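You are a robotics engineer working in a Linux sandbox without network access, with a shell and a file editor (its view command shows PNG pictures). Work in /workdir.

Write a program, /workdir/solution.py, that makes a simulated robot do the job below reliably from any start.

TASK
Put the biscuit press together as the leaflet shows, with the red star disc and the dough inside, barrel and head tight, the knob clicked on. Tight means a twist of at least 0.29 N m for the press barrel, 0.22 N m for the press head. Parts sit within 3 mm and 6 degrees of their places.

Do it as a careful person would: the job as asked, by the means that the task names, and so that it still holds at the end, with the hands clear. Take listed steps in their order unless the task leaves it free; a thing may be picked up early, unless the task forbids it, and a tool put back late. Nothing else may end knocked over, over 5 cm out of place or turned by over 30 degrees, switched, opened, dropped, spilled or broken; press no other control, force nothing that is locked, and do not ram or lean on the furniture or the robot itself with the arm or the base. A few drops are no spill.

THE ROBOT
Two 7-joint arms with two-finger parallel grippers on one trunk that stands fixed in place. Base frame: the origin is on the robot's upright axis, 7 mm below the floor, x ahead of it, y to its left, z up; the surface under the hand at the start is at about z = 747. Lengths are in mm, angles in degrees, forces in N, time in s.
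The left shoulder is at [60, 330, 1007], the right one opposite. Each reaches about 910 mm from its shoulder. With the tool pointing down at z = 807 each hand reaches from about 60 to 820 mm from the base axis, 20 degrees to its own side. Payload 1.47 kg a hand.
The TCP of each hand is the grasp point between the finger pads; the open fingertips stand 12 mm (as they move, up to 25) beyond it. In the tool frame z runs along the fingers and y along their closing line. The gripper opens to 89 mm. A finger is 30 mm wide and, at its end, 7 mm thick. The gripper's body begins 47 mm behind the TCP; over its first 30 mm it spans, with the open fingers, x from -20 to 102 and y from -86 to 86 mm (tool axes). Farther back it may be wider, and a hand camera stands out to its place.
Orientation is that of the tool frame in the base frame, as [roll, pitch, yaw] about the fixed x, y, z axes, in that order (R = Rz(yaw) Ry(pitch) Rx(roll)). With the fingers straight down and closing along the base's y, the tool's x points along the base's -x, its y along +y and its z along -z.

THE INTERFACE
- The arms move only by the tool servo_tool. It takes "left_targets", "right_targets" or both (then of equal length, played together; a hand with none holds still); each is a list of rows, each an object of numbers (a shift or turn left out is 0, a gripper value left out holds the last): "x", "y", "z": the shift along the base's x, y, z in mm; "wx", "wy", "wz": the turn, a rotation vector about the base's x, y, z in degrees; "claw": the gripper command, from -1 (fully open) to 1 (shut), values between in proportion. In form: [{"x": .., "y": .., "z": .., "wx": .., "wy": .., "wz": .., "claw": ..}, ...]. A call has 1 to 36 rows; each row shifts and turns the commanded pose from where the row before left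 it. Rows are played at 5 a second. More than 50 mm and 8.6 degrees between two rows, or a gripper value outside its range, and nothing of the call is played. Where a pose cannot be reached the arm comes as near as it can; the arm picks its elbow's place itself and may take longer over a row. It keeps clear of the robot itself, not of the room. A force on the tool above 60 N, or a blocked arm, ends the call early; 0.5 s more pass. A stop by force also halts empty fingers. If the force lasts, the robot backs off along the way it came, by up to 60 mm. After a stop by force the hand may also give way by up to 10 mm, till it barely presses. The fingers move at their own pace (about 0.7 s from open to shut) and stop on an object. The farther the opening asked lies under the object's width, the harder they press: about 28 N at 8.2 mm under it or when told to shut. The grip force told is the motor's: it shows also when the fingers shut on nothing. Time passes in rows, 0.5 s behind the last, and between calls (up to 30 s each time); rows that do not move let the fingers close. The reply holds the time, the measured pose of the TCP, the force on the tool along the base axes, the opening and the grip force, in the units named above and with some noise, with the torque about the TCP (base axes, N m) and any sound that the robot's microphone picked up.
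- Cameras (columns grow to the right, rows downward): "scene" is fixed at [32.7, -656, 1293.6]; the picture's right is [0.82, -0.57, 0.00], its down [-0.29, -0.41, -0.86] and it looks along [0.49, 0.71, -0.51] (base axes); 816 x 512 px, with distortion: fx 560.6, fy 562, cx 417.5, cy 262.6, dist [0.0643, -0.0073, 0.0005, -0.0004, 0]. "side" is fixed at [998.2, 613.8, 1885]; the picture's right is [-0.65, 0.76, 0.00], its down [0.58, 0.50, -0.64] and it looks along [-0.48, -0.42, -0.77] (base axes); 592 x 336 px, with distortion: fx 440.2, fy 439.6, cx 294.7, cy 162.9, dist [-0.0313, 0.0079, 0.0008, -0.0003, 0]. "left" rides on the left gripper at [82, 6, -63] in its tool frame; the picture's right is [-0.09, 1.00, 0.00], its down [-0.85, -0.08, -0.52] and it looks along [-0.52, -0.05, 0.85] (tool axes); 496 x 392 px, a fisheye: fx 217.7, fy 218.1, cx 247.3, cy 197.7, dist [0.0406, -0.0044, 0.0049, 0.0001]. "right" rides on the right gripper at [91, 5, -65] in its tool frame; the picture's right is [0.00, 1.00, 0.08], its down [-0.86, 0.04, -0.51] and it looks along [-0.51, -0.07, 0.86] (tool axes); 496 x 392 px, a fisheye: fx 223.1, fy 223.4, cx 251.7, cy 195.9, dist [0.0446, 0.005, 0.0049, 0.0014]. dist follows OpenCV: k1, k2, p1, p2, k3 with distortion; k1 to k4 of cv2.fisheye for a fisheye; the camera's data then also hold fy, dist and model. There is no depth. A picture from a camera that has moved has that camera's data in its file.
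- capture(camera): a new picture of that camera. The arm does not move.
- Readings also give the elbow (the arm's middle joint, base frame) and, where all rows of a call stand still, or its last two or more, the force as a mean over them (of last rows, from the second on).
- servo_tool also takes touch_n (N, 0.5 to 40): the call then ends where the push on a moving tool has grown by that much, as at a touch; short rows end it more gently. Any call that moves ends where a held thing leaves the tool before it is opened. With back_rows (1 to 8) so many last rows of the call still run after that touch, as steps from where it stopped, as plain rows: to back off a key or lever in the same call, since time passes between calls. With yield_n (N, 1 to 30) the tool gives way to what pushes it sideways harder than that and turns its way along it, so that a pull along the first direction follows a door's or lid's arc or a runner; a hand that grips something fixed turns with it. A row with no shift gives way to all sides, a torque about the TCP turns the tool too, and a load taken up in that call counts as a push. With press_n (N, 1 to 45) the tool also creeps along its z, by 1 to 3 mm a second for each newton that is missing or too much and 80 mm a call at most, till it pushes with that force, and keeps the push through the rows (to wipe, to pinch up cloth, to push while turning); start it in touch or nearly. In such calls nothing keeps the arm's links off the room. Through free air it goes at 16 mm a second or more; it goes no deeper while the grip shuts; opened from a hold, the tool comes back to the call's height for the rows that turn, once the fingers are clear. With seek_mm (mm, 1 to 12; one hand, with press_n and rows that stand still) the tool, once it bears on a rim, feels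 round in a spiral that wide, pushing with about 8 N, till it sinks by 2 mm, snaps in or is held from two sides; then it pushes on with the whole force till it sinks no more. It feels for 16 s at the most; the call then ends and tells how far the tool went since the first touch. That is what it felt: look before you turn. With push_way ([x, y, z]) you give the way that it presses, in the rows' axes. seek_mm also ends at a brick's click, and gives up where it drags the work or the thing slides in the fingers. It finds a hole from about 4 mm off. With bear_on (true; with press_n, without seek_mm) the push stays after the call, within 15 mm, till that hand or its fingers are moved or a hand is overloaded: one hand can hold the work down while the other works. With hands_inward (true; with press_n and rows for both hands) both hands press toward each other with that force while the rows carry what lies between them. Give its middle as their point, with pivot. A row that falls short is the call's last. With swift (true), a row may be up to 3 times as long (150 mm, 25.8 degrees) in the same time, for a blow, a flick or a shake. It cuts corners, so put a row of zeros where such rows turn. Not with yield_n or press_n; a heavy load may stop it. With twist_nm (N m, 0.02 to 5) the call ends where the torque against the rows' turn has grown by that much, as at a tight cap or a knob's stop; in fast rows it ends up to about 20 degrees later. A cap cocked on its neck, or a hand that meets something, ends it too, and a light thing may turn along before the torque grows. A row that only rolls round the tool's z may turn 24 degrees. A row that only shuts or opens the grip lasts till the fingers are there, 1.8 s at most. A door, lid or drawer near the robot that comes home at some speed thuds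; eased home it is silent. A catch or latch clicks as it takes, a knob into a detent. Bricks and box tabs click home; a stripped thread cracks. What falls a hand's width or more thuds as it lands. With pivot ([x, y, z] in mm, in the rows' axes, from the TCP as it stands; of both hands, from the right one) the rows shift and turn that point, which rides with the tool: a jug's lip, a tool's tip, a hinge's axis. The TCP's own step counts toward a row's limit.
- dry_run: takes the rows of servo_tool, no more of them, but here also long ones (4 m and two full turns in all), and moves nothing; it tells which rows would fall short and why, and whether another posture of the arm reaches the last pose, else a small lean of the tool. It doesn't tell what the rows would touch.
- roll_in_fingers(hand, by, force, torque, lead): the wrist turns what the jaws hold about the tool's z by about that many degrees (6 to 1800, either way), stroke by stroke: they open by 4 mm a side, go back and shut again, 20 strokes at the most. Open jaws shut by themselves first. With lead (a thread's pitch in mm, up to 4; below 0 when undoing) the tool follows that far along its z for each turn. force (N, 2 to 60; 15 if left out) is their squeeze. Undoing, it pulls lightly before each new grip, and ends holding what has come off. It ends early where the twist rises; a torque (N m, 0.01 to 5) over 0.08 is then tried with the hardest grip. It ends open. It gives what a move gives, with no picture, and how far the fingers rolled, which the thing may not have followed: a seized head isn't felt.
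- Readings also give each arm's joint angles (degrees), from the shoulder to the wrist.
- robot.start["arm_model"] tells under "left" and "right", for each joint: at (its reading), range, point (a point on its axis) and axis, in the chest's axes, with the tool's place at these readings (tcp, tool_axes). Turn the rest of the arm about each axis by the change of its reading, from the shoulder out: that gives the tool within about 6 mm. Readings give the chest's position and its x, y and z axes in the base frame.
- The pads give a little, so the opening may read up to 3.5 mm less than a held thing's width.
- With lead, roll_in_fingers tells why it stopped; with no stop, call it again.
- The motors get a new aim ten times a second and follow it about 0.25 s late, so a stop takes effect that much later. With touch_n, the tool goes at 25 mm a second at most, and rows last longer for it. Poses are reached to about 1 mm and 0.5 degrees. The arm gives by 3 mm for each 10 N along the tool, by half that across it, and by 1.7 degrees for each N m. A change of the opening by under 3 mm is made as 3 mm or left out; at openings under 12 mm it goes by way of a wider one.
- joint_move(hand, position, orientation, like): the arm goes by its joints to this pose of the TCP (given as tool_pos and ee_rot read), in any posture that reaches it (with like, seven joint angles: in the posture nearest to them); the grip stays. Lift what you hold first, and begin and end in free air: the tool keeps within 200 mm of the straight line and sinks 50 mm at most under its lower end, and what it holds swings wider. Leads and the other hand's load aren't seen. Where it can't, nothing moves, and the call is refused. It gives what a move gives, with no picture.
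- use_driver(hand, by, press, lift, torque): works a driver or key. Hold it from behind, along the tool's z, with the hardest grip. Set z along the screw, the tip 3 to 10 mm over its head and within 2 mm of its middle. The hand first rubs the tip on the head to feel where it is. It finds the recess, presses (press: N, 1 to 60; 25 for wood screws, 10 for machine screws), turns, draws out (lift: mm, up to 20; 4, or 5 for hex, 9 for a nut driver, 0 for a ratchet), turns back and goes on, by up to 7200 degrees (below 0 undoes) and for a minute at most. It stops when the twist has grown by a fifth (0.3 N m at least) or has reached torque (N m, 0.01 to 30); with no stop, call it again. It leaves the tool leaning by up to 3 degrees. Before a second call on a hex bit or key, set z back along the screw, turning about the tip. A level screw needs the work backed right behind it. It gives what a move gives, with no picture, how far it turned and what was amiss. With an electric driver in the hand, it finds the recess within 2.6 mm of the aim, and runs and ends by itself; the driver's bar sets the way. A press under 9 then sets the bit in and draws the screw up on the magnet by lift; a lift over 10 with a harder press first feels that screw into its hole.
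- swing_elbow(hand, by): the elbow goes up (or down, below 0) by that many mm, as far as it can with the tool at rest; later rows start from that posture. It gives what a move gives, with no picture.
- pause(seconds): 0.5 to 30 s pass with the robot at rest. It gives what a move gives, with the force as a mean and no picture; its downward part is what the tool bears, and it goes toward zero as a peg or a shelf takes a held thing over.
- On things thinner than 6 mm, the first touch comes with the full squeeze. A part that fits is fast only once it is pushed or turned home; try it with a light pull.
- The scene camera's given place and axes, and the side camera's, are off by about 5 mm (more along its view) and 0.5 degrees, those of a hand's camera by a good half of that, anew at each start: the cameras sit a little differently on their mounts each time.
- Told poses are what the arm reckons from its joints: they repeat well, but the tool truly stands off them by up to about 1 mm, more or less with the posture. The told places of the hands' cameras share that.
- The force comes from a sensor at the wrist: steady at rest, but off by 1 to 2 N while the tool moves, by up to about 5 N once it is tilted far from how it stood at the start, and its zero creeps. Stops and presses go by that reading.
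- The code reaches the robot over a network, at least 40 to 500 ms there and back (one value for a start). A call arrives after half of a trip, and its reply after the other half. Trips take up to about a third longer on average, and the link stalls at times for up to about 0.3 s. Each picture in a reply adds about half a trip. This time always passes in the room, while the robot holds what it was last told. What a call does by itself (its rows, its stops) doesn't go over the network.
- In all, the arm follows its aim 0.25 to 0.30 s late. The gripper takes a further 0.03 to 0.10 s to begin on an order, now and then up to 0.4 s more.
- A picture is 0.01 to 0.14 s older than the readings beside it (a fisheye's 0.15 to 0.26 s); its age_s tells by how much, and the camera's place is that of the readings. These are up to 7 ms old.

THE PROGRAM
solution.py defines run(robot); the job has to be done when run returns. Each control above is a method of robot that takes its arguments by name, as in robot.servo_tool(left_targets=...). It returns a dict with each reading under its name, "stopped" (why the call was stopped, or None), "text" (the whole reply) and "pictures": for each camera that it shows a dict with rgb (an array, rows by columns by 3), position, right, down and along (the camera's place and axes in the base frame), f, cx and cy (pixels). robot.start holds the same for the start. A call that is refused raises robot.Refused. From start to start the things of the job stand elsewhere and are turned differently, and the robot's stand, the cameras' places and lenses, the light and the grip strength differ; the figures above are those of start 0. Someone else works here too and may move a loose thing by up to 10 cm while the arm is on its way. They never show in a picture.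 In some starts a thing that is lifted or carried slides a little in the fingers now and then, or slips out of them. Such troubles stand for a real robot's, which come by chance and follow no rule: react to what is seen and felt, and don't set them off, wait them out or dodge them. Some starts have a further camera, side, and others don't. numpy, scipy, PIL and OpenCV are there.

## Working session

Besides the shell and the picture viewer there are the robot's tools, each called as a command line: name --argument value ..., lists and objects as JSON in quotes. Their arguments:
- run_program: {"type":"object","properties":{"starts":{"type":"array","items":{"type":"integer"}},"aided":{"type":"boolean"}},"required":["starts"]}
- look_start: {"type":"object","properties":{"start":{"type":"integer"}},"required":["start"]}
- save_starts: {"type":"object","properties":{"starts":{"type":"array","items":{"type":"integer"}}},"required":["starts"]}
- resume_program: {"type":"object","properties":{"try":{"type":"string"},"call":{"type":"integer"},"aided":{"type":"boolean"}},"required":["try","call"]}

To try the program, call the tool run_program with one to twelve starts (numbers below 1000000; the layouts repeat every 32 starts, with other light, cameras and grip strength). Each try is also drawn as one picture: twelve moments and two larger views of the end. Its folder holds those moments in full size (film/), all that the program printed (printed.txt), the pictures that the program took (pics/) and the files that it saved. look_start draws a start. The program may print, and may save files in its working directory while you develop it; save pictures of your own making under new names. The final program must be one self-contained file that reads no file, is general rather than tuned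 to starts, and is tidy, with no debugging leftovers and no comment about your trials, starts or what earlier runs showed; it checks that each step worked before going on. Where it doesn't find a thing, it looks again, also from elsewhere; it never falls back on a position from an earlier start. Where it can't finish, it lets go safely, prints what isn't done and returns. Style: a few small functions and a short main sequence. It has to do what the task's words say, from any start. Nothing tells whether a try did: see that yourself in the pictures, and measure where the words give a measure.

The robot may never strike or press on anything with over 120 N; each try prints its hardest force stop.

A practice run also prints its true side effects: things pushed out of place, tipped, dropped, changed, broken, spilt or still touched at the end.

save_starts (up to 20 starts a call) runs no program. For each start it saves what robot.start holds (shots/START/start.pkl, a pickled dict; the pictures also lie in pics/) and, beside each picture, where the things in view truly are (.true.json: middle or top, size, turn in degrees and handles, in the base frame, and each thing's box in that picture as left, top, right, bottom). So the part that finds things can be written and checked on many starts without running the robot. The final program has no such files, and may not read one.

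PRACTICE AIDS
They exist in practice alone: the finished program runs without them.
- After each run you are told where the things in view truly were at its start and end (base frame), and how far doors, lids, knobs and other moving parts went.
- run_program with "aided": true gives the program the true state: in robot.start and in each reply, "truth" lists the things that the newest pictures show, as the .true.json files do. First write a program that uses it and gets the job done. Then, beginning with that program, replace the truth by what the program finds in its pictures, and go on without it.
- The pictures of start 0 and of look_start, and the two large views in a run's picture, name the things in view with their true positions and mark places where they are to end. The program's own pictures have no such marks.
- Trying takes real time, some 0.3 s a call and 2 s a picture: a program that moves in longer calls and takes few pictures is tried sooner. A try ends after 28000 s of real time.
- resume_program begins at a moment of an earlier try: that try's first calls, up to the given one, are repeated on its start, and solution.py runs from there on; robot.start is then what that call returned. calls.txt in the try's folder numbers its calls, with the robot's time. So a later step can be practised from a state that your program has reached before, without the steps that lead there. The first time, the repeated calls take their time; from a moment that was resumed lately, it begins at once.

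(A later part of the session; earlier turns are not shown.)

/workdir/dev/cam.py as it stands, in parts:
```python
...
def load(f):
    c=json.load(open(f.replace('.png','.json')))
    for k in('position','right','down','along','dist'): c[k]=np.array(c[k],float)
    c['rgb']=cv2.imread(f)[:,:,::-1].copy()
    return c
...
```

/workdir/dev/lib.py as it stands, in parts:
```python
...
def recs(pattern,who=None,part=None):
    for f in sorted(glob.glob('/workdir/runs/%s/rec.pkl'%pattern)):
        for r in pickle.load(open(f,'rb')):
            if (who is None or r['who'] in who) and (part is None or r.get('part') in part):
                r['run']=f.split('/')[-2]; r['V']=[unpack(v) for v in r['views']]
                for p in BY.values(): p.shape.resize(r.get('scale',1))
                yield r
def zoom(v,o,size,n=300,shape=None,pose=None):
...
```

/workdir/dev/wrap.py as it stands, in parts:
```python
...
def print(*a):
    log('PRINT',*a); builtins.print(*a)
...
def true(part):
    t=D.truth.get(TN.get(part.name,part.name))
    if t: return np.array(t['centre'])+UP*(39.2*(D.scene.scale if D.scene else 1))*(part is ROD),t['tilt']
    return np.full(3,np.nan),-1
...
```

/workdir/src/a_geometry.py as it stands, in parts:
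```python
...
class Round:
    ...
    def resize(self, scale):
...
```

```bash
cd /workdir; grep -n "" runs/034_start12/log.txt | sed -n '/choose plan_grasp/,$p' | awk '/barrel/{f=1} f' | head -90 | cut -c1-190
```

```text
42: 157 282   see pick barrel s 0.58 oc 0.00 d [ 0.  -0.1  1.4] err [ 0.2 -0.2 -0.4] tilt 89/90
43: 157 282   choose plan_grasp cost 0.8 [561.  327.  785.9] x [ 0.8 -0.1  0.6] z [ 0.6 -0.1 -0.8] [60.1 44.1] gaps [ 4.5 21.2 21.2]
44: 163 290   see pick barrel s 0.53 oc 0.00 d [ 0.2  0.2 -0. ] err [ 0.4  0.  -0.4] tilt 89/90
45: 164 294   feel False  short [-0.2  0.7  0.2]
46: 165 296   grip True 44.1 43.7 28.2
47: 166 298   choose hover cost -1.1 [511.3 -12.5 845. ] x [ 0.2  0.6 -0.8] z [-0.2 -0.7 -0.6] [56.7] gaps [30. 30. 30.]
48: 172 310   press hover 2 0.59 d [ 0.8 -0.1] err [-0.  -0.4]
49: 176 314   see check_hold barrel s 0.53 oc 0.17 d [ 0.6 -0.4  0.3] err [ 0.4 -1.2 -0.3] tilt 0/1
50: 176 314   press hover 1 0.49 d [0.2 0.1] err [ 0.1 -0.3]
51: 178 318   feel True  short [ 0.3 -0.1  7.4] held err [ 0.4 -0.9 -0.3] 1
52: 181 323   feel True  short [ 0.4 -0.1  3.3] held err [ 0.1 -0.3 -0.7] 11
53: 183 328   feel True  short [ 0.2 -1.4  6.6] held err [ 0.  -0.9 -1.1] 0
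54: 184 329 PRINT set the barrel on: it did not go in
55: 184 329   choose hover cost -1.1 [512.1 -12.6 845. ] x [ 0.2  0.6 -0.8] z [-0.2 -0.7 -0.6] [56.7] gaps [30. 30. 30.]
56: 191 338   press hover 2 0.58 d [-0.3 -8.5] err [0.7 0.2]
57: 194 341   see check_hold barrel s 0.53 oc 0.27 d [0.3 0.3 1. ] err [ 0.3 -0.8  0.1] tilt 0/0
58: 194 341   press hover 1 0.49 d [ 0.5 -0.2] err [1.1 0. ]
59: 196 345   feel True  short [ 0.5 -0.7  6.8] held err [ 0.3 -1.  -0.9] 0
60: 199 350   feel True  short [ 0.  -0.4  2.4] held err [ 0.5 -1.1 -1.6] 10
61: 201 355   feel True  short [-0.4  0.3  5.7] held err [-0.2 -1.  -2. ] 0
62: 202 356 PRINT set the barrel on: it did not go in
63: 202 356   choose hover cost -1.1 [511.8 -21.  845. ] x [ 0.2  0.6 -0.8] z [-0.2 -0.7 -0.6] [56.7] gaps [30. 30. 30.]
64: 209 364   press hover 2 0.56 d [-0.4 -8.7] err [ 0.3 -0.5]
65: 213 369   see check_hold barrel s 0.47 oc 0.31 d [0.3 0.2 2. ] err [ 0.1 -0.2  0.6] tilt 0/0
66: 213 369   press hover 1 0.48 d [0.1 0.1] err [ 0.4 -0.4]
67: 215 373   feel True  short [-0.8 -0.5  6.1] held err [-0.2 -0.4 -1.6] 0
68: 218 378   feel True  short [0.4 0.5 1.7] held err [ 0.3 -0.9 -2.3] 10
69: 220 383   feel True  short [-0.5  0.5  5.4] held err [ 0.3 -0.6 -2.3] 0
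70: 221 384 PRINT set the barrel on: it did not go in
71: 221 384   choose hover cost -1.1 [511.5 -29.7 845. ] x [ 0.2  0.6 -0.8] z [-0.2 -0.7 -0.6] [56.7] gaps [30. 30. 30.]
72: 228 393   press hover 2 0.56 d [ 0.4 -9. ] err [-0.3 -0.5]
73: 232 398   see check_hold barrel s 0.51 oc 0.28 d [-0.   0.2  3. ] err [-0.  -0.6 -0. ] tilt 0/1
74: 232 398   press hover 1 0.50 d [0.6 0.4] err [ 0.2 -0.1]
75: 234 402   feel True  short [0.1 0.4 5.1] held err [-0.2 -0.5 -2.6] 0
76: 237 407   feel True  short [0.2 0.1 0.9] held err [ 0.6 -0.6 -3.1] 9
77: 239 412   feel True  short [-0.4  0.3  4.8] held err [-0.6 -0.3 -2.8] 1
78: 240 413 PRINT set the barrel on: it did not go in
79: 240 413   choose hover cost -1.1 [511.8 -38.7 845. ] x [ 0.2  0.6 -0.8] z [-0.2 -0.7 -0.6] [56.7] gaps [30. 30. 30.]
80: 248 423   press hover 2 0.55 d [-0.4 -8. ] err [ 0.2 -0.5]
81: 252 430   see check_hold barrel s 0.52 oc 0.24 d [0.  0.1 3.5] err [ 0.5 -1.1  0.5] tilt 0/0
82: 252 430   press hover 1 0.48 d [0.2 0.3] err [ 0.4 -0.2]
83: 254 434   feel True  short [-0.1 -0.4  4.7] held err [-0.6 -1.2 -3.1] 0
84: 257 438   feel False  short [0.1 0.1 0.4] held err [ 0.  -0.2 -3.6] 10
85: 259 444   feel True  short [-0.2  0.2  3.7] held err [-0.3 -1.5 -3.9] 1
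86: 260 445 PRINT set the barrel on: it did not go in
87: 260 445   choose hover cost -1.1 [511.4 -46.7 845. ] x [ 0.2  0.6 -0.8] z [-0.2 -0.7 -0.6] [56.7] gaps [30. 30. 30.]
88: 266 452   press hover 2 0.56 d [-0.4 -8.4] err [0.8 0.1]
89: 269 456   see check_hold barrel s 0.50 oc 0.32 d [0.1 0.3 4.5] err [ 0.4 -1.1  0.2] tilt 0/1
90: 269 456   press hover 1 0.51 d [-0.1 -0.1] err [ 0.7 -0. ]
91: 271 459   feel True  short [ 0.4 -0.   8.7] held err [ 0.4 -0.4  1. ] 1
92: 274 464   feel True  short [-0.4  0.1  3.4] held err [ 0.2 -0.6 -1.6] 9
93: 276 469   feel True  short [0.5 0.1 5.1] held err [-0.1 -1.5 -1.6] 1
94: 287 484   press is_seated 2 0.51 d [-0.4 -2.7] err [ 0.4 -0.6]
95: 287 484   see is_seated barrel s 0.86 oc 0.02 d [0.5 0.2 1.7] err [ 0.9 -0.5  1. ] tilt 0/0
96: 287 484   choose steady cost -0.7 [502.4 -56.  772.4] x [-0.2  0.7 -0.7] z [ 0.2 -0.7 -0.7] [72] gaps [ 8.6 30.  30. ]
97: 296 497   press steady 2 0.38 d [ 0.1 -0.2] err [ 0.5 -0.9]
98: 299 501   press steady 1 0.48 d [ 0.7 -0.9] err [ 1.2 -1.8]
99: 300 506   feel False  short [ 1.  -0.7 -0.3]
100: 301 508   grip True 53.9 54.2 28.3
101: 309 520   press take_top 2 0.44 d [0.8 0.8] err [ 0.3 -0.1]
102: 312 523   press take_top 1 0.41 d [-0.2 -0.2] err [ 0.1 -0.3]
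103: 314 528   feel False  short [-0.2  0.1 -0.1]
104: 315 530   grip True 44.1 44.1 27.8
105: 361 614      servo right [507.8, -68.9, 862.7] F [-0.6, -0.1, 0.4] row 6 (right hand): the torque grew by the amount asked 
106: 361 614   turn run_down M [ 5. -8.  2.] F [-0.6 -0.1  0.4] z 862.7 yaws 52.0 225.0 146.0
107: 364 619   turn tighten M [-1. -7. -1.] F [-0.4  0.2 -0.3] z 862.6 yaws 52.0 226.0 145.0
108: 365 621   grip True 44.1 44.1 27.6
109: 366 622   turn tighten M [ 1. -7. 26.] F [ 0.2 -0.3  0. ] z 862.8 yaws 52.0 224.0 147.0
110: 367 624   turn tighten M [ 2. -6. 35.] F [ 0.1 -0.4  0.1] z 862.8 yaws 51.0 223.0 149.0
111: 368 625   turn tighten M [ 4. -4. 44.] F [ 0.  -0.6  0.1] z 862.8 yaws 51.0 221.0 151.0
112: 385 654   press is_seated 2 0.31 d [-0.   1.2] err [0.3 1.1]
113: 385 654   see is_seated barrel s 0.50 oc 0.13 d [ 0.   0.1 -0.1] err [0.3 1.3 0.2] tilt 0/0
114: 385 654 PRINT The barrel took a twist of 0.45 N m.
115: 388 662   choose plan_grasp cost -0.5 [584.6 433.  795.8] x [0.2 1.  0. ] z [ 0.  0. -1.] [50.3 34.3] gaps [19. 30. 30.]
116: 396 672   see pick dough s 0.72 oc 0.00 d [0.2 0.8 1.2] err [ 0.8 -0.8  1.5] tilt 0/0
117: 396 672   choose plan_grasp cost -0.5 [584.8 434.2 797. ] x [0.3 1.  0. ] z [ 0.  0. -1.] [50.3 34.3] gaps [20.5 30.  30. ]
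118: 402 680   see pick dough s 0.60 oc 0.00 d [0.3 1.2 1.5] err [1.1 0.4 3. ] tilt 0/0
119: 403 684   feel False  short [ 0.1 -0.4 -0.1]
120: 404 686   grip True 34.3 31.2 1.6
121: 405 687   choose hover cost -0.5 [508.2 -68.2 912.4] x [0.3 1.  0. ] z [ 0.  0. -1.] [44.2] gaps [30. 30. 30.]
122: 411 698   press hover 2 0.48 d [ 0.1 -1.5] err [ 0.4 -0.4]
123: 414 701   see check_hold dough s 0.85 oc 0.01 d [ 0.3  0.9 -0.8] err [-0.2  0.2  1.4] tilt 0/0
124: 414 701   press hover 1 0.35 d [0.2 1. ] err [0.6 0.6]
125: 416 707   feel True  short [ 0.5  0.4 75.7] held err [-0.1 -0.  41.3] 0
126: 425 718   press is_seated 2 0.45 d [ 0.5 -0.3] err [ 0.9 -0.7]
127: 425 718   colour dough oc 0.00 [ 9. 20.  1.] err [ 0.9 -0.7 -0.4] 0
128: 428 729   feel False  short [ 0.4 -0.3 -1.8]
129: 431 735   choose plan_grasp cost -0.4 [ 395.7 -222.3  859.1] x [ 0.7 -0.7 -0. ] z [-0.  0. -1.] [24.4  8.4] gaps [30. 30. 30.]
130: 441 748   see pick plunger s 0.90 oc 0.00 d [-0.3 -0.1 -1.2] err [-0.2 -0.2 -0.3] tilt 0/0
131: 441 748   choose plan_grasp cost -0.5 [ 394.8 -222.2  857.9] x [ 0.3 -1.   0. ] z [ 0.  0. -1.] [24.4  8.4] gaps [30. 30. 30.]
```

```bash
cd /workdir && for s in 35 36; do echo == $s; awk '/see pick barrel/{f=1} f' runs/034_start$s/log.txt | head -48 | cut -c1-190; done
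```

```text
== 35
 177 318   see pick barrel s 0.93 oc 0.00 d [-2.8  2.3 -0.2] err [-0.6  0.7 -0.7] tilt 89/90
 177 318   choose plan_grasp cost 6.4 [708.7 438.  771.8] x [ 0.7 -0.6  0.5] z [ 0.4 -0.3 -0.9] [59.2 43.2] gaps [ 7.2  8.9 11.7]
 183 326   see pick barrel s 1.10 oc 0.00 d [-0.1  0.2 -0.4] err [-0.7  0.9 -1. ] tilt 90/90
 184 330   feel False  short [ 0.2 -0.7  0.3]
 185 332   grip True 43.2 43.2 28.1
 186 334   choose hover cost -1.1 [532.5  15.5 821.7] x [ 0.1  0.5 -0.9] z [-0.2 -0.8 -0.5] [56.2] gaps [28.3 30.  30. ]
 192 345   press hover 2 0.49 d [1.2 1.2] err [0.5 1.6]
 195 348   see check_hold barrel s 0.66 oc 0.00 d [0.8 0.5 0.3] err [1.3 0.4 1.8] tilt 0/179
 195 348   press hover 1 0.56 d [ 0.1 -0.4] err [0.6 1.2]
 197 352   feel True  short [ 0.1 -0.5  7.9] held err [-0.2 -0.3  0.8] 179
 200 357   feel True  short [ 0.6 -0.9  3.9] held err [-0.1 -0.9  1.1] 169
 202 362   feel False  short [ 0.  -0.1 -0.4] held err [-0.4 -0.2  0.5] 179
 213 378   press is_seated 2 0.41 d [-1.2 -0.2] err [-0.7  2.4]
 213 378   see is_seated barrel s 0.99 oc 0.00 d [ 0.8 -2.4 -5.9] err [ 0.1 -0.   0.9] tilt 0/180
 228 397   SEARCH barrel 4 0.45 [324.7 202.6 758.5] [-204.3  204.6  -41.5] tilt 79/180
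 282 483   SEARCH barrel 20 0.28 [ 429.  -183.8  755.7] [-100.  -181.8  -44.3] tilt 91/180
 282 483 PRINT set the barrel on: it was not in its place
 282 483   choose plan_grasp cost 10.6 [ 428.5 -214.4  768.5] x [0.  0.8 0.6] z [ 0.   0.6 -0.8] [50.2 43.2] gaps [-1.8  5.7 25.1]
 290 504   UNSEEN pick barrel s 0.07 oc 0.09 d [0. 0. 0.] err [-100.  -181.8  -44.3] tilt 91/180
 307 530   SEARCH barrel 4 0.42 [ 501.7 -264.   754.4] [ -27.3 -262.   -45.6] tilt 91/180
 361 612   SEARCH barrel 20 0.30 [ 408.2 -113.   740.4] [-120.8 -111.   -59.6] tilt 79/180
 361 612 PRINT set the barrel on: it was not where it had been
 361 612   choose plan_grasp cost 5.4 [ 408.4 -111.6  760.1] x [ 0.1  1.  -0.1] z [-0.  -0.1 -1. ] [50.2 43.2] gaps [ 0.4  3.3 18. ]
 369 635   UNSEEN pick barrel s 0.19 oc 0.00 d [0. 0. 0.] err [-120.8 -111.   -59.6] tilt 79/180
 385 656   SEARCH barrel 4 0.48 [553.9 -13.  773.6] [ 24.9 -11.  -26.4] tilt 91/180
 439 741   SEARCH barrel 20 0.29 [413.9 -60.2 752.1] [-115.1  -58.2  -47.9] tilt 86/180
 439 741 PRINT set the barrel on: it was not where it had been
 439 741   choose plan_grasp cost 1.1 [415.9 -30.4 766.2] x [-0.1 -0.8  0.6] z [-0.  -0.6 -0.8] [59.2 43.2] gaps [ 3.3 10.  12.6]
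 447 762   UNSEEN pick barrel s 0.12 oc 0.00 d [0. 0. 0.] err [-115.1  -58.2  -47.9] tilt 86/180
 464 789   SEARCH barrel 4 0.38 [424.5 179.5 752. ] [-104.5  181.5  -48. ] tilt 90/180
 519 874   SEARCH barrel 20 0.31 [409.2 -83.8 742.4] [-119.8  -81.8  -57.6] tilt 91/180
 519 874 PRINT set the barrel on: it was not where it had been
 519 874   choose plan_grasp cost 4.5 [409.2 -83.6 762.2] x [ 0.  1. -0.] z [-0. -0. -1.] [50.2 43.2] gaps [ 3.4  4.3 30. ]
 527 896   UNSEEN pick barrel s 0.18 oc 0.00 d [0. 0. 0.] err [-119.8  -81.8  -57.6] tilt 91/180
 543 918   SEARCH barrel 4 0.42 [428.9 158.3 765.6] [-100.1  160.3  -34.4] tilt 89/180
 597 1003   SEARCH barrel 20 0.29 [415.1 -59.1 754.8] [-113.9  -57.1  -45.2] tilt 88/180
 597 1003 PRINT set the barrel on: it was not where it had been
 597 1003   choose plan_grasp cost 0.5 [416.9 -28.7 767.8] x [-0.  -0.8  0.6] z [-0.  -0.6 -0.8] [59.2 43.2] gaps [ 5.  11.5 12.3]
 605 1024   UNSEEN pick barrel s 0.11 oc 0.00 d [0. 0. 0.] err [-113.9  -57.1  -45.2] tilt 88/180
 622 1051   SEARCH barrel 4 0.37 [426.3 175.7 755.5] [-102.7  177.7  -44.5] tilt 90/180
 676 1133   SEARCH barrel 20 0.29 [ 404.4 -215.   744.8] [-124.6 -213.   -55.2] tilt 97/180
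 676 1133 PRINT set the barrel on: it was not where it had been
 676 1133 PRINT Stopped, as 6 attempts failed. Not done: set the barrel on, screw the barrel tight, put the dough in, put the plunger in, set the head on, screw the head tight, put the colla
 676 1133 END real 934
== 36
 177 280   see pick barrel s 0.91 oc 0.00 d [-0.3  0.4 -0.3] err [-0.2  0.2  0.1] tilt 100/99
 177 280   choose plan_grasp cost 0.2 [363.7 480.1 793.3] x [-0.1  0.9  0.5] z [-0.   0.5 -0.9] [61. 45.] gaps [11.  14.4 19.9]
 183 287   see pick barrel s 0.91 oc 0.00 d [ 0.1 -0.3  1. ] err [-0.1 -0.1  1.1] tilt 100/99
 184 291   feel False  short [ 0.1 -0.3 -0.4]
 185 293   grip True 45.0 44.5 27.5
 186 294   choose hover cost -1.1 [441.3   7.9 856. ] x [ 0.2  0.6 -0.8] z [-0.2 -0.7 -0.6] [57.5] gaps [30. 30. 30.]
 192 303   press hover 2 0.52 d [0.1 0.4] err [0.5 0.3]
 195 306   see check_hold barrel s 1.06 oc 0.00 d [-0.6  0.   0.4] err [-0.6 -0.7 -0.4] tilt 0/180
 195 306   press hover 1 0.44 d [ 0.4 -0.5] err [ 0.9 -0.3]
 197 310   feel True  short [0.3 0.2 8.4] held err [-0.1 -0.  -0.3] 180
 200 314   feel True  short [0.2 0.  4. ] held err [ 0.3 -0.5 -0.8] 169
 202 319   feel False  short [ 0.1 -0.1  0.1] held err [ 0.2 -0.4 -0.7] 179
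 213 332   press is_seated 2 0.48 d [-1.7 -0.1] err [-1.3  2.2]
 213 332   see is_seated barrel s 0.99 oc 0.00 d [ 0.6 -1.9 -4.1] err [0.3 0.2 1.1] tilt 0/180
 213 332   choose steady cost -0.7 [431.8  10.8 781. ] x [-0.2  0.7 -0.7] z [ 0.2 -0.7 -0.7] [72] gaps [ 8.6 30.  30. ]
 222 342   press steady 2 0.31 d [ 0.4 -2.2] err [-0.9 -0. ]
 225 346   press steady 1 0.35 d [0.3 0.9] err [-0.6  0.9]
 226 350   feel False  short [ 1.9 -0.4  0.1]
 227 352   grip True 55.0 56.3 27.8
 235 361   press take_top 2 0.40 d [ 1.4 -0.3] err [-0.4 -1.4]
 238 364   press take_top 1 0.34 d [0.4 0.5] err [-0.1 -0.9]
 240 368   feel False  short [ 0.6 -0.2 -0.5]
 241 370   grip True 45.0 45.2 27.5
 345 546 PRINT screw the barrel tight: the thread did not take
 345 546   choose steady cost -0.7 [433.6   8.3 781. ] x [-0.2  0.7 -0.7] z [ 0.2 -0.7 -0.7] [72] gaps [ 8.6 30.  30. ]
 354 556   press steady 2 0.33 d [0.3 1.9] err [-0.2  0.5]
 357 560   press steady 1 0.38 d [0.2 0.2] err [0.  0.7]
 358 564   feel False  short [-0.1  0.6 -0.8]
 359 566   grip True 55.0 56.3 27.8
 368 577   press take_top 2 0.39 d [ 0.3 -1.6] err [-0.8 -1.1]
 371 580   press take_top 1 0.34 d [ 2.8 -2.8] err [ 3.  -3.8]
 373 584   feel False  short [ 0.2 -0.  -0.3]
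 374 586   grip True 45.0 45.2 27.7
 478 764 PRINT screw the barrel tight: the thread did not take
 478 764   choose steady cost -0.7 [434.2   8.5 781. ] x [-0.2  0.7 -0.7] z [ 0.2 -0.7 -0.7] [72] gaps [ 8.6 30.  30. ]
 487 774   press steady 2 0.32 d [0.7 0.9] err [ 0.9 -0.1]
 490 778   press steady 1 0.39 d [ 0.3 -0.1] err [ 1.2 -0.3]
 491 782   feel False  short [ 0.2 -1.3  1. ]
 492 784   grip True 55.0 56.3 28.2
 501 794   press take_top 2 0.39 d [-0.3 -0.7] err [-0.3 -0.9]
 504 798   press take_top 1 0.35 d [ 2.5 -2.7] err [ 2.1 -3.5]
 506 802   feel False  short [ 0.4  0.5 -0.2]
 507 803   grip True 45.0 45.2 27.8
 611 983 PRINT screw the barrel tight: the thread did not take
 611 983   choose steady cost -0.7 [434.7   8.8 781. ] x [-0.2  0.7 -0.7] z [ 0.2 -0.7 -0.7] [72] gaps [ 8.6 30.  30. ]
 620 994   press steady 2 0.33 d [0.  1.3] err [-0.3  0.5]
 623 997   press steady 1 0.40 d [0.6 0.1] err [0.3 0.5]
 624 1001   feel False  short [-0.3 -0.6 -0.4]
```

```bash
cd /workdir/dev; cat show.py mont.py; cat > q1.py <<'E'
from lib import *
ims=[]
for pat in ('034_start12','034_start32','034_start35','034_start36'):
    R=[r for r in recs(pat,['pick','check_hold'],['barrel'])][:3]
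    for r in R:
        for v in r['V']:
            ims.append(zoom(v,r['true'],150,380))
    print(pat,len(ims))
rows=[np.hstack(ims[i:i+4]) for i in range(0,16,4)]
cv2.imwrite('../v/s.png',np.vstack(rows))
E
python3 q1.py
```

```text
from lib import *
ims=[]
for a in sys.argv[1:]:
    run,ns=a.split(':'); ns=[int(x) for x in ns.split(',')]
    for r in recs(run):
        if r.get('n') in ns and 'guess' in r:
            p=BY[r['part']]; pose=Pose(*(r['result'] or r['guess']))
            for v in r['V']:
                ims.append(zoom(v,pose.at,max(p.shape.height*1.4,p.shape.radius*3.5,50),300,p.shape,pose)); cv2.putText(ims[-1],'%s %d %s'%(r['run'][4:],r['n'],r['who']),(3,12),0,.45,(0,255,255),1)
mont(ims,'/workdir/v/s.png',min(5,len(ims)))
import cv2,numpy as np,sys
def mont(files,out,cols=3,scale=1.0,labels=True):
    ims=[]
    for f in files:
        im=cv2.imread(f) if isinstance(f,str) else f
        if scale!=1: im=cv2.resize(im,None,fx=scale,fy=scale,interpolation=cv2.INTER_CUBIC if scale>1 else cv2.INTER_AREA)
        if labels and isinstance(f,str): cv2.putText(im,'/'.join(f.split('/')[-3:]),(3,12),0,0.45,(0,255,255),1)
        ims.append(im)
    h=max(i.shape[0] for i in ims);w=max(i.shape[1] for i in ims)
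    rows=(len(ims)+cols-1)//cols
    M=np.zeros((rows*h,cols*w,3),np.uint8)
    for k,i in enumerate(ims): M[k//cols*h:k//cols*h+i.shape[0],k%cols*w:k%cols*w+i.shape[1]]=i
    cv2.imwrite(out,M)
if __name__=='__main__':
    mont(sys.argv[4:],sys.argv[1],int(sys.argv[2]),float(sys.argv[3]))
034_start12 4
034_start32 8
034_start35 12
034_start36 16
```

View /workdir/v/s.png

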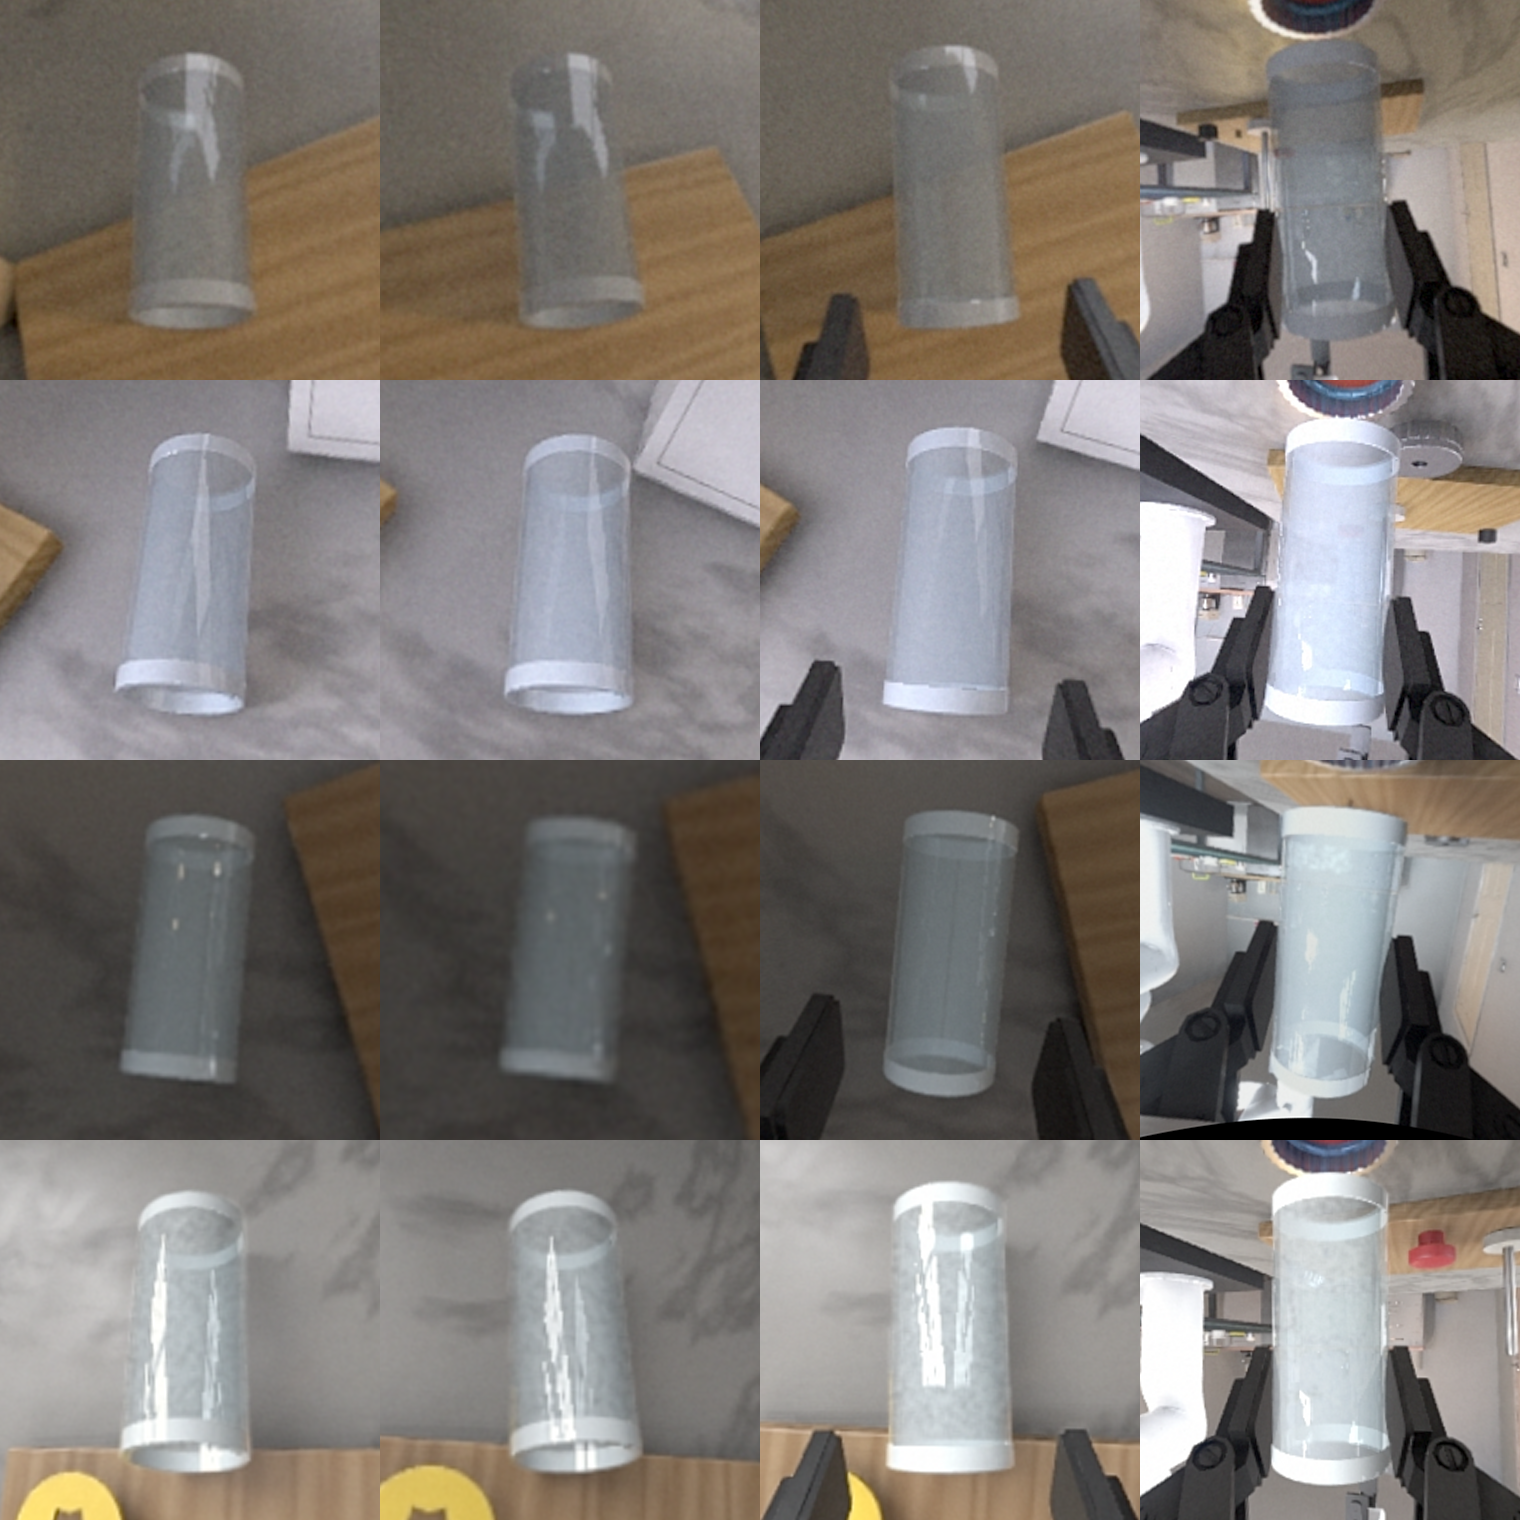

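```bash
cd /workdir && python3 - <<'E'
import json,glob
for s in (12,32,35,36):
    for f in sorted(glob.glob(f'shots/{s}/pics/*.true.json')):
        d=json.load(open(f))
        T=d if isinstance(d,list) else d.get('things',d)
        b=[t for t in T if t['name']=='press barrel']
        if b: print(s,b[0]); break
E
ls v | head -80; ls runs | head -100 | tr '\n' ' '
```

```text
12 {'name': 'press barrel', 'centre': [592.0, 322.0, 774.0], 'size': [44.0, 44.0, 100.0], 'yaw': -97.0, 'tilt': 90, 'foot_top_z': [747.0, 800.0], 'box': [303, 203, 343, 260]}
32 {'name': 'press barrel', 'centre': [585.0, 225.0, 769.0], 'size': [45.0, 45.0, 101.0], 'yaw': -77.0, 'tilt': 90, 'foot_top_z': [738.0, 801.0], 'box': [190, 166, 230, 231]}
35 {'name': 'press barrel', 'centre': [719.0, 429.0, 756.0], 'size': [43.0, 43.0, 97.0], 'yaw': -41.0, 'tilt': 90, 'foot_top_z': [734.0, 777.0], 'box': [285, 263, 327, 299]}
36 {'name': 'press barrel', 'centre': [361.0, 510.0, 776.0], 'size': [45.0, 45.0, 102.0], 'yaw': 145.0, 'tilt': 99, 'foot_top_z': [742.0, 811.0], 'box': [328, 100, 387, 135]}
a.png
m1.png
m2.png
o0.txt
o1.txt
s.png
scene108.pkl
scene32.pkl
scene35.pkl
scene36.pkl
scene39.pkl
scene48.pkl
scene51.pkl
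scene52.pkl
scene55.pkl
scene58.pkl
scene62.pkl
scene63.pkl
t.png
u.png
003_start0 004_start12 005_start12 006_start12 007_start12 008_start9 009_start12 010_start12 011_start12 012_start12 013_start12 013_start19 013_start44 013_start6 014_start102 014_start108 014_start28 014_start38 014_start44 014_start51 014_start6 014_start70 014_start76 014_start83 015_start6 016_start6 017_start6 018_start6 019_start6 020_start6 021_start6 022_start6 023_start6 024_start108 024_start32 024_start35 024_start36 024_start39 024_start48 024_start51 024_start52 024_start55 024_start58 024_start62 024_start63 025_start12 025_start32 026_start12 026_start32 027_start12 027_start32 028_start12 029_start12 029_start32 029_start35 029_start48 030_start35 031_start12 031_start32 031_start36 031_start48 032_start48 033_start48 034_start12 034_start32 034_start35 034_start36 
```

```bash
cd /workdir && ls runs/003_start0 runs/003_start0/pics runs/004_start12/pics | head -60; cat dev/e1.py 2>/dev/null | head -40
```

```text
runs/003_start0:
calls.txt
film
film.png
pics
printed.txt
solution.py

runs/003_start0/pics:
000_left.json
000_left.png
000_right.json
000_right.png
000_scene.json
000_scene.png
000_side.json
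000_side.png
002_right.json
002_right.png
004_right.json
004_right.png
007_right.json
007_right.png
009_right.json
009_right.png
011_right.json
011_right.png
014_right.json
014_right.png
016_right.json
016_right.png
020_right.json
020_right.png
022_right.json
022_right.png
024_right.json
024_right.png
027_right.json
027_right.png
029_right.json
029_right.png
031_right.json
031_right.png
034_right.json
034_right.png
038_right.json
038_right.png
040_right.json
040_right.png
042_right.json
042_right.png
044_right.json
044_right.png
047_right.json
047_right.png
049_right.json
049_right.png
051_right.json
051_right.png

def run(robot):
    L=Arm(robot,'left');R=Arm(robot,'right')
    f=C('press foot ring'); tz=T('press foot ring')['foot_top_z'][0]; print(f,tz)
    R.move([400,-300,1050],down(120)); R.say()
    L.move([420,90,900],down(-120)); L.say()
    for o in (89,70,56,45,35,20,8,0):
        L.move([420,90,tz+35],opening=o); L.jaws(o); L.say('pre')
        L.by([0,0,-30],step=1.5,touch_n=3); L.say(f'touch {o} tip {L.p[2]-tz:.1f}')
        L.by([0,0,20])
    L.move([420,90,tz+100]); L.move([f[0],f[1],tz+100],down(-90)); L.pic()
    L.move([f[0],f[1]+5,tz+60]); L.by([0,0,-45],step=1.5,touch_n=3); L.say('ledge'); L.pic()
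    L.move([f[0],f[1]+5,tz+65]);L.move([f[0],f[1]+20,tz+65]); L.by([0,0,-45],step=1.5,touch_n=3); L.say('rim')
    L.by([0,0,30]); L.move([f[0],f[1],tz+90],opening=75); L.move([f[0],f[1],tz+30]); L.pic(); L.jaws(50); L.say('foot'); show('press foot ring'); L.pic(); L.jaws(0); L.say(); L.jaws(75)
    L.move(R=down(0)); L.jaws(50); L.say('foot'); show('press foot ring'); L.jaws(75); L.by([0,0,100])
    d=C('star disc'); L.move([d[0],d[1],tz+130],down(-83),opening=60); L.pic()
    L.move([d[0],d[1],d[2]+40]); L.pic()
    s=C('sealing ring'); L.move([s[0],s[1],s[2]+40]); L.pic()
    b=C('press barrel'); L.by([0,0,60]); L.move([b[0],b[1]+50,b[2]+70],down(-97)); L.pic()
    L.move([b[0],b[1],b[2]+70],down(-7)); L.pic()
    L.move([b[0],b[1]-50,b[2]+70],down(83)); L.pic()
```

```bash
cd /workdir && python3 dev/mont.py v/s.png 6 0.5 runs/003_start0/pics/0*_right.png runs/004_start12/pics/0*_left.png
```

```text
(no output)
```

View /workdir/v/s.png

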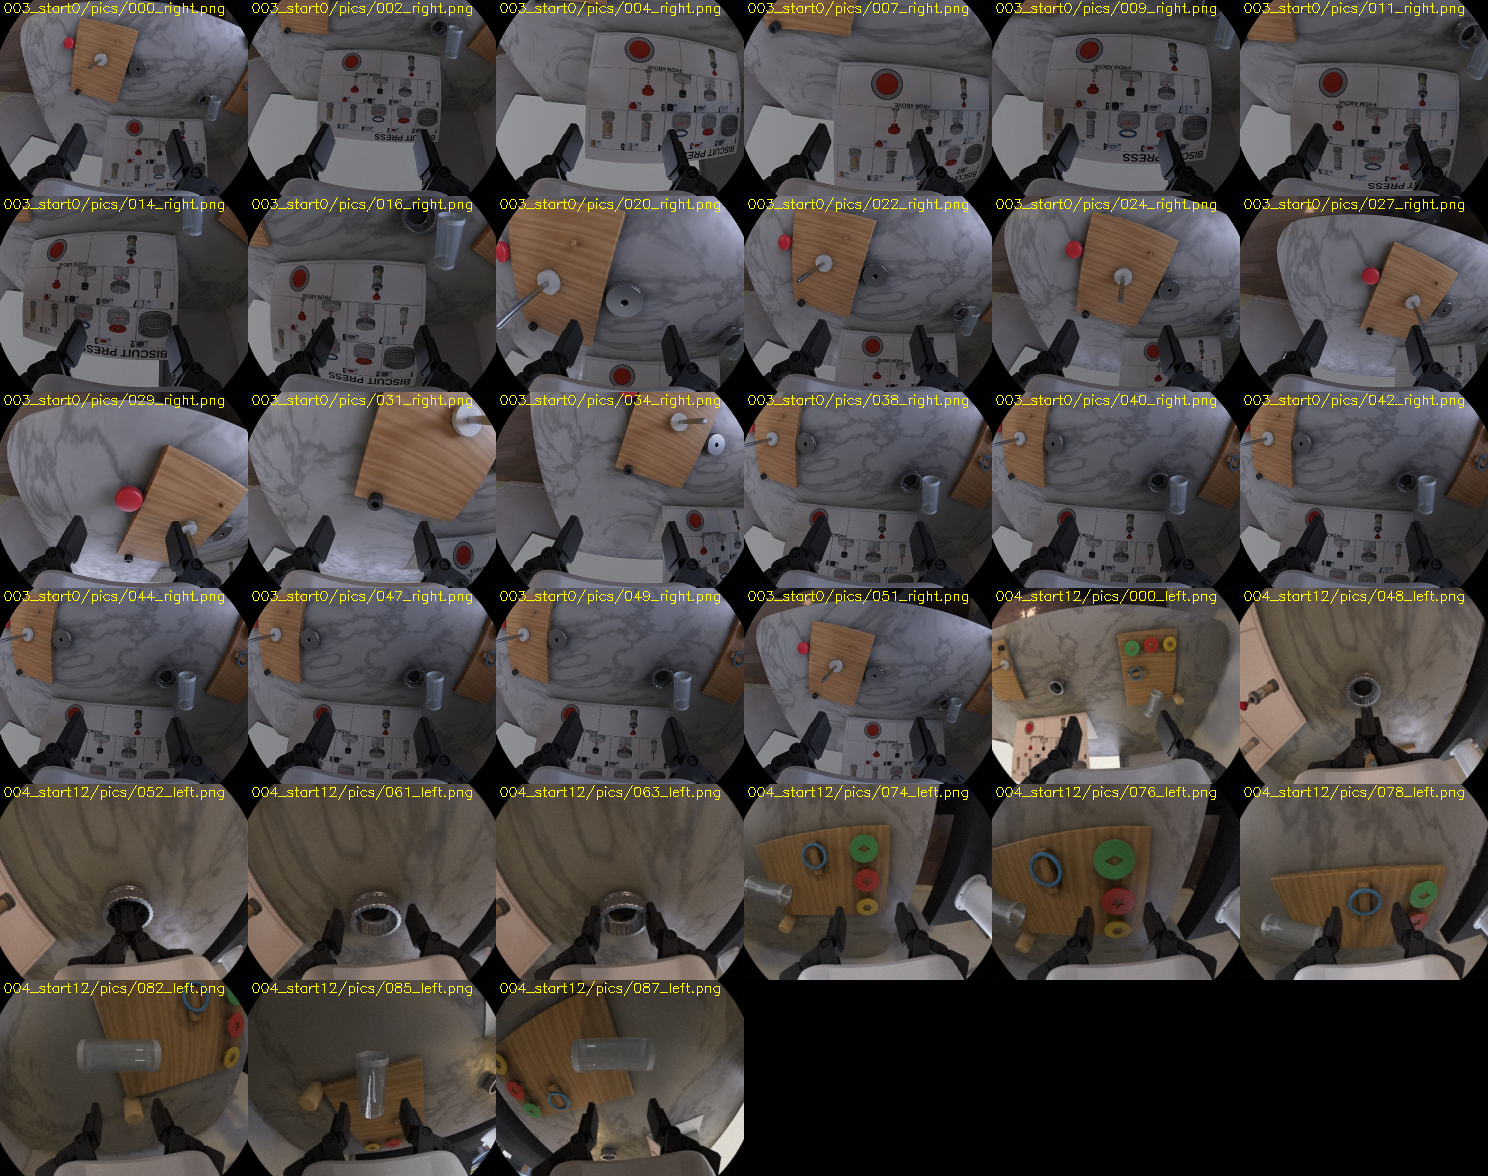

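```bash
cd /workdir && python3 - <<'E'
import cv2,numpy as np
def L(f): return cv2.imread('runs/'+f)
def g(im,s): 
    im=cv2.resize(im,None,fx=s,fy=s,interpolation=cv2.INTER_CUBIC).astype(np.float32)
    lo,hi=np.percentile(im,[0.5,99.8]); return np.clip((im-lo)/(hi-lo)*255,0,255).astype(np.uint8)
a=g(L('004_start12/pics/082_left.png')[100:200,140:340],3.7)
b=g(L('004_start12/pics/087_left.png')[100:200,135:335],3.7)
c=g(L('003_start0/pics/004_right.png')[130:320,170:466][::-1,::-1],5)
cv2.imwrite('v/s.png',np.vstack([np.hstack([a,b]),c]))
E
```

```text
(no output)
```

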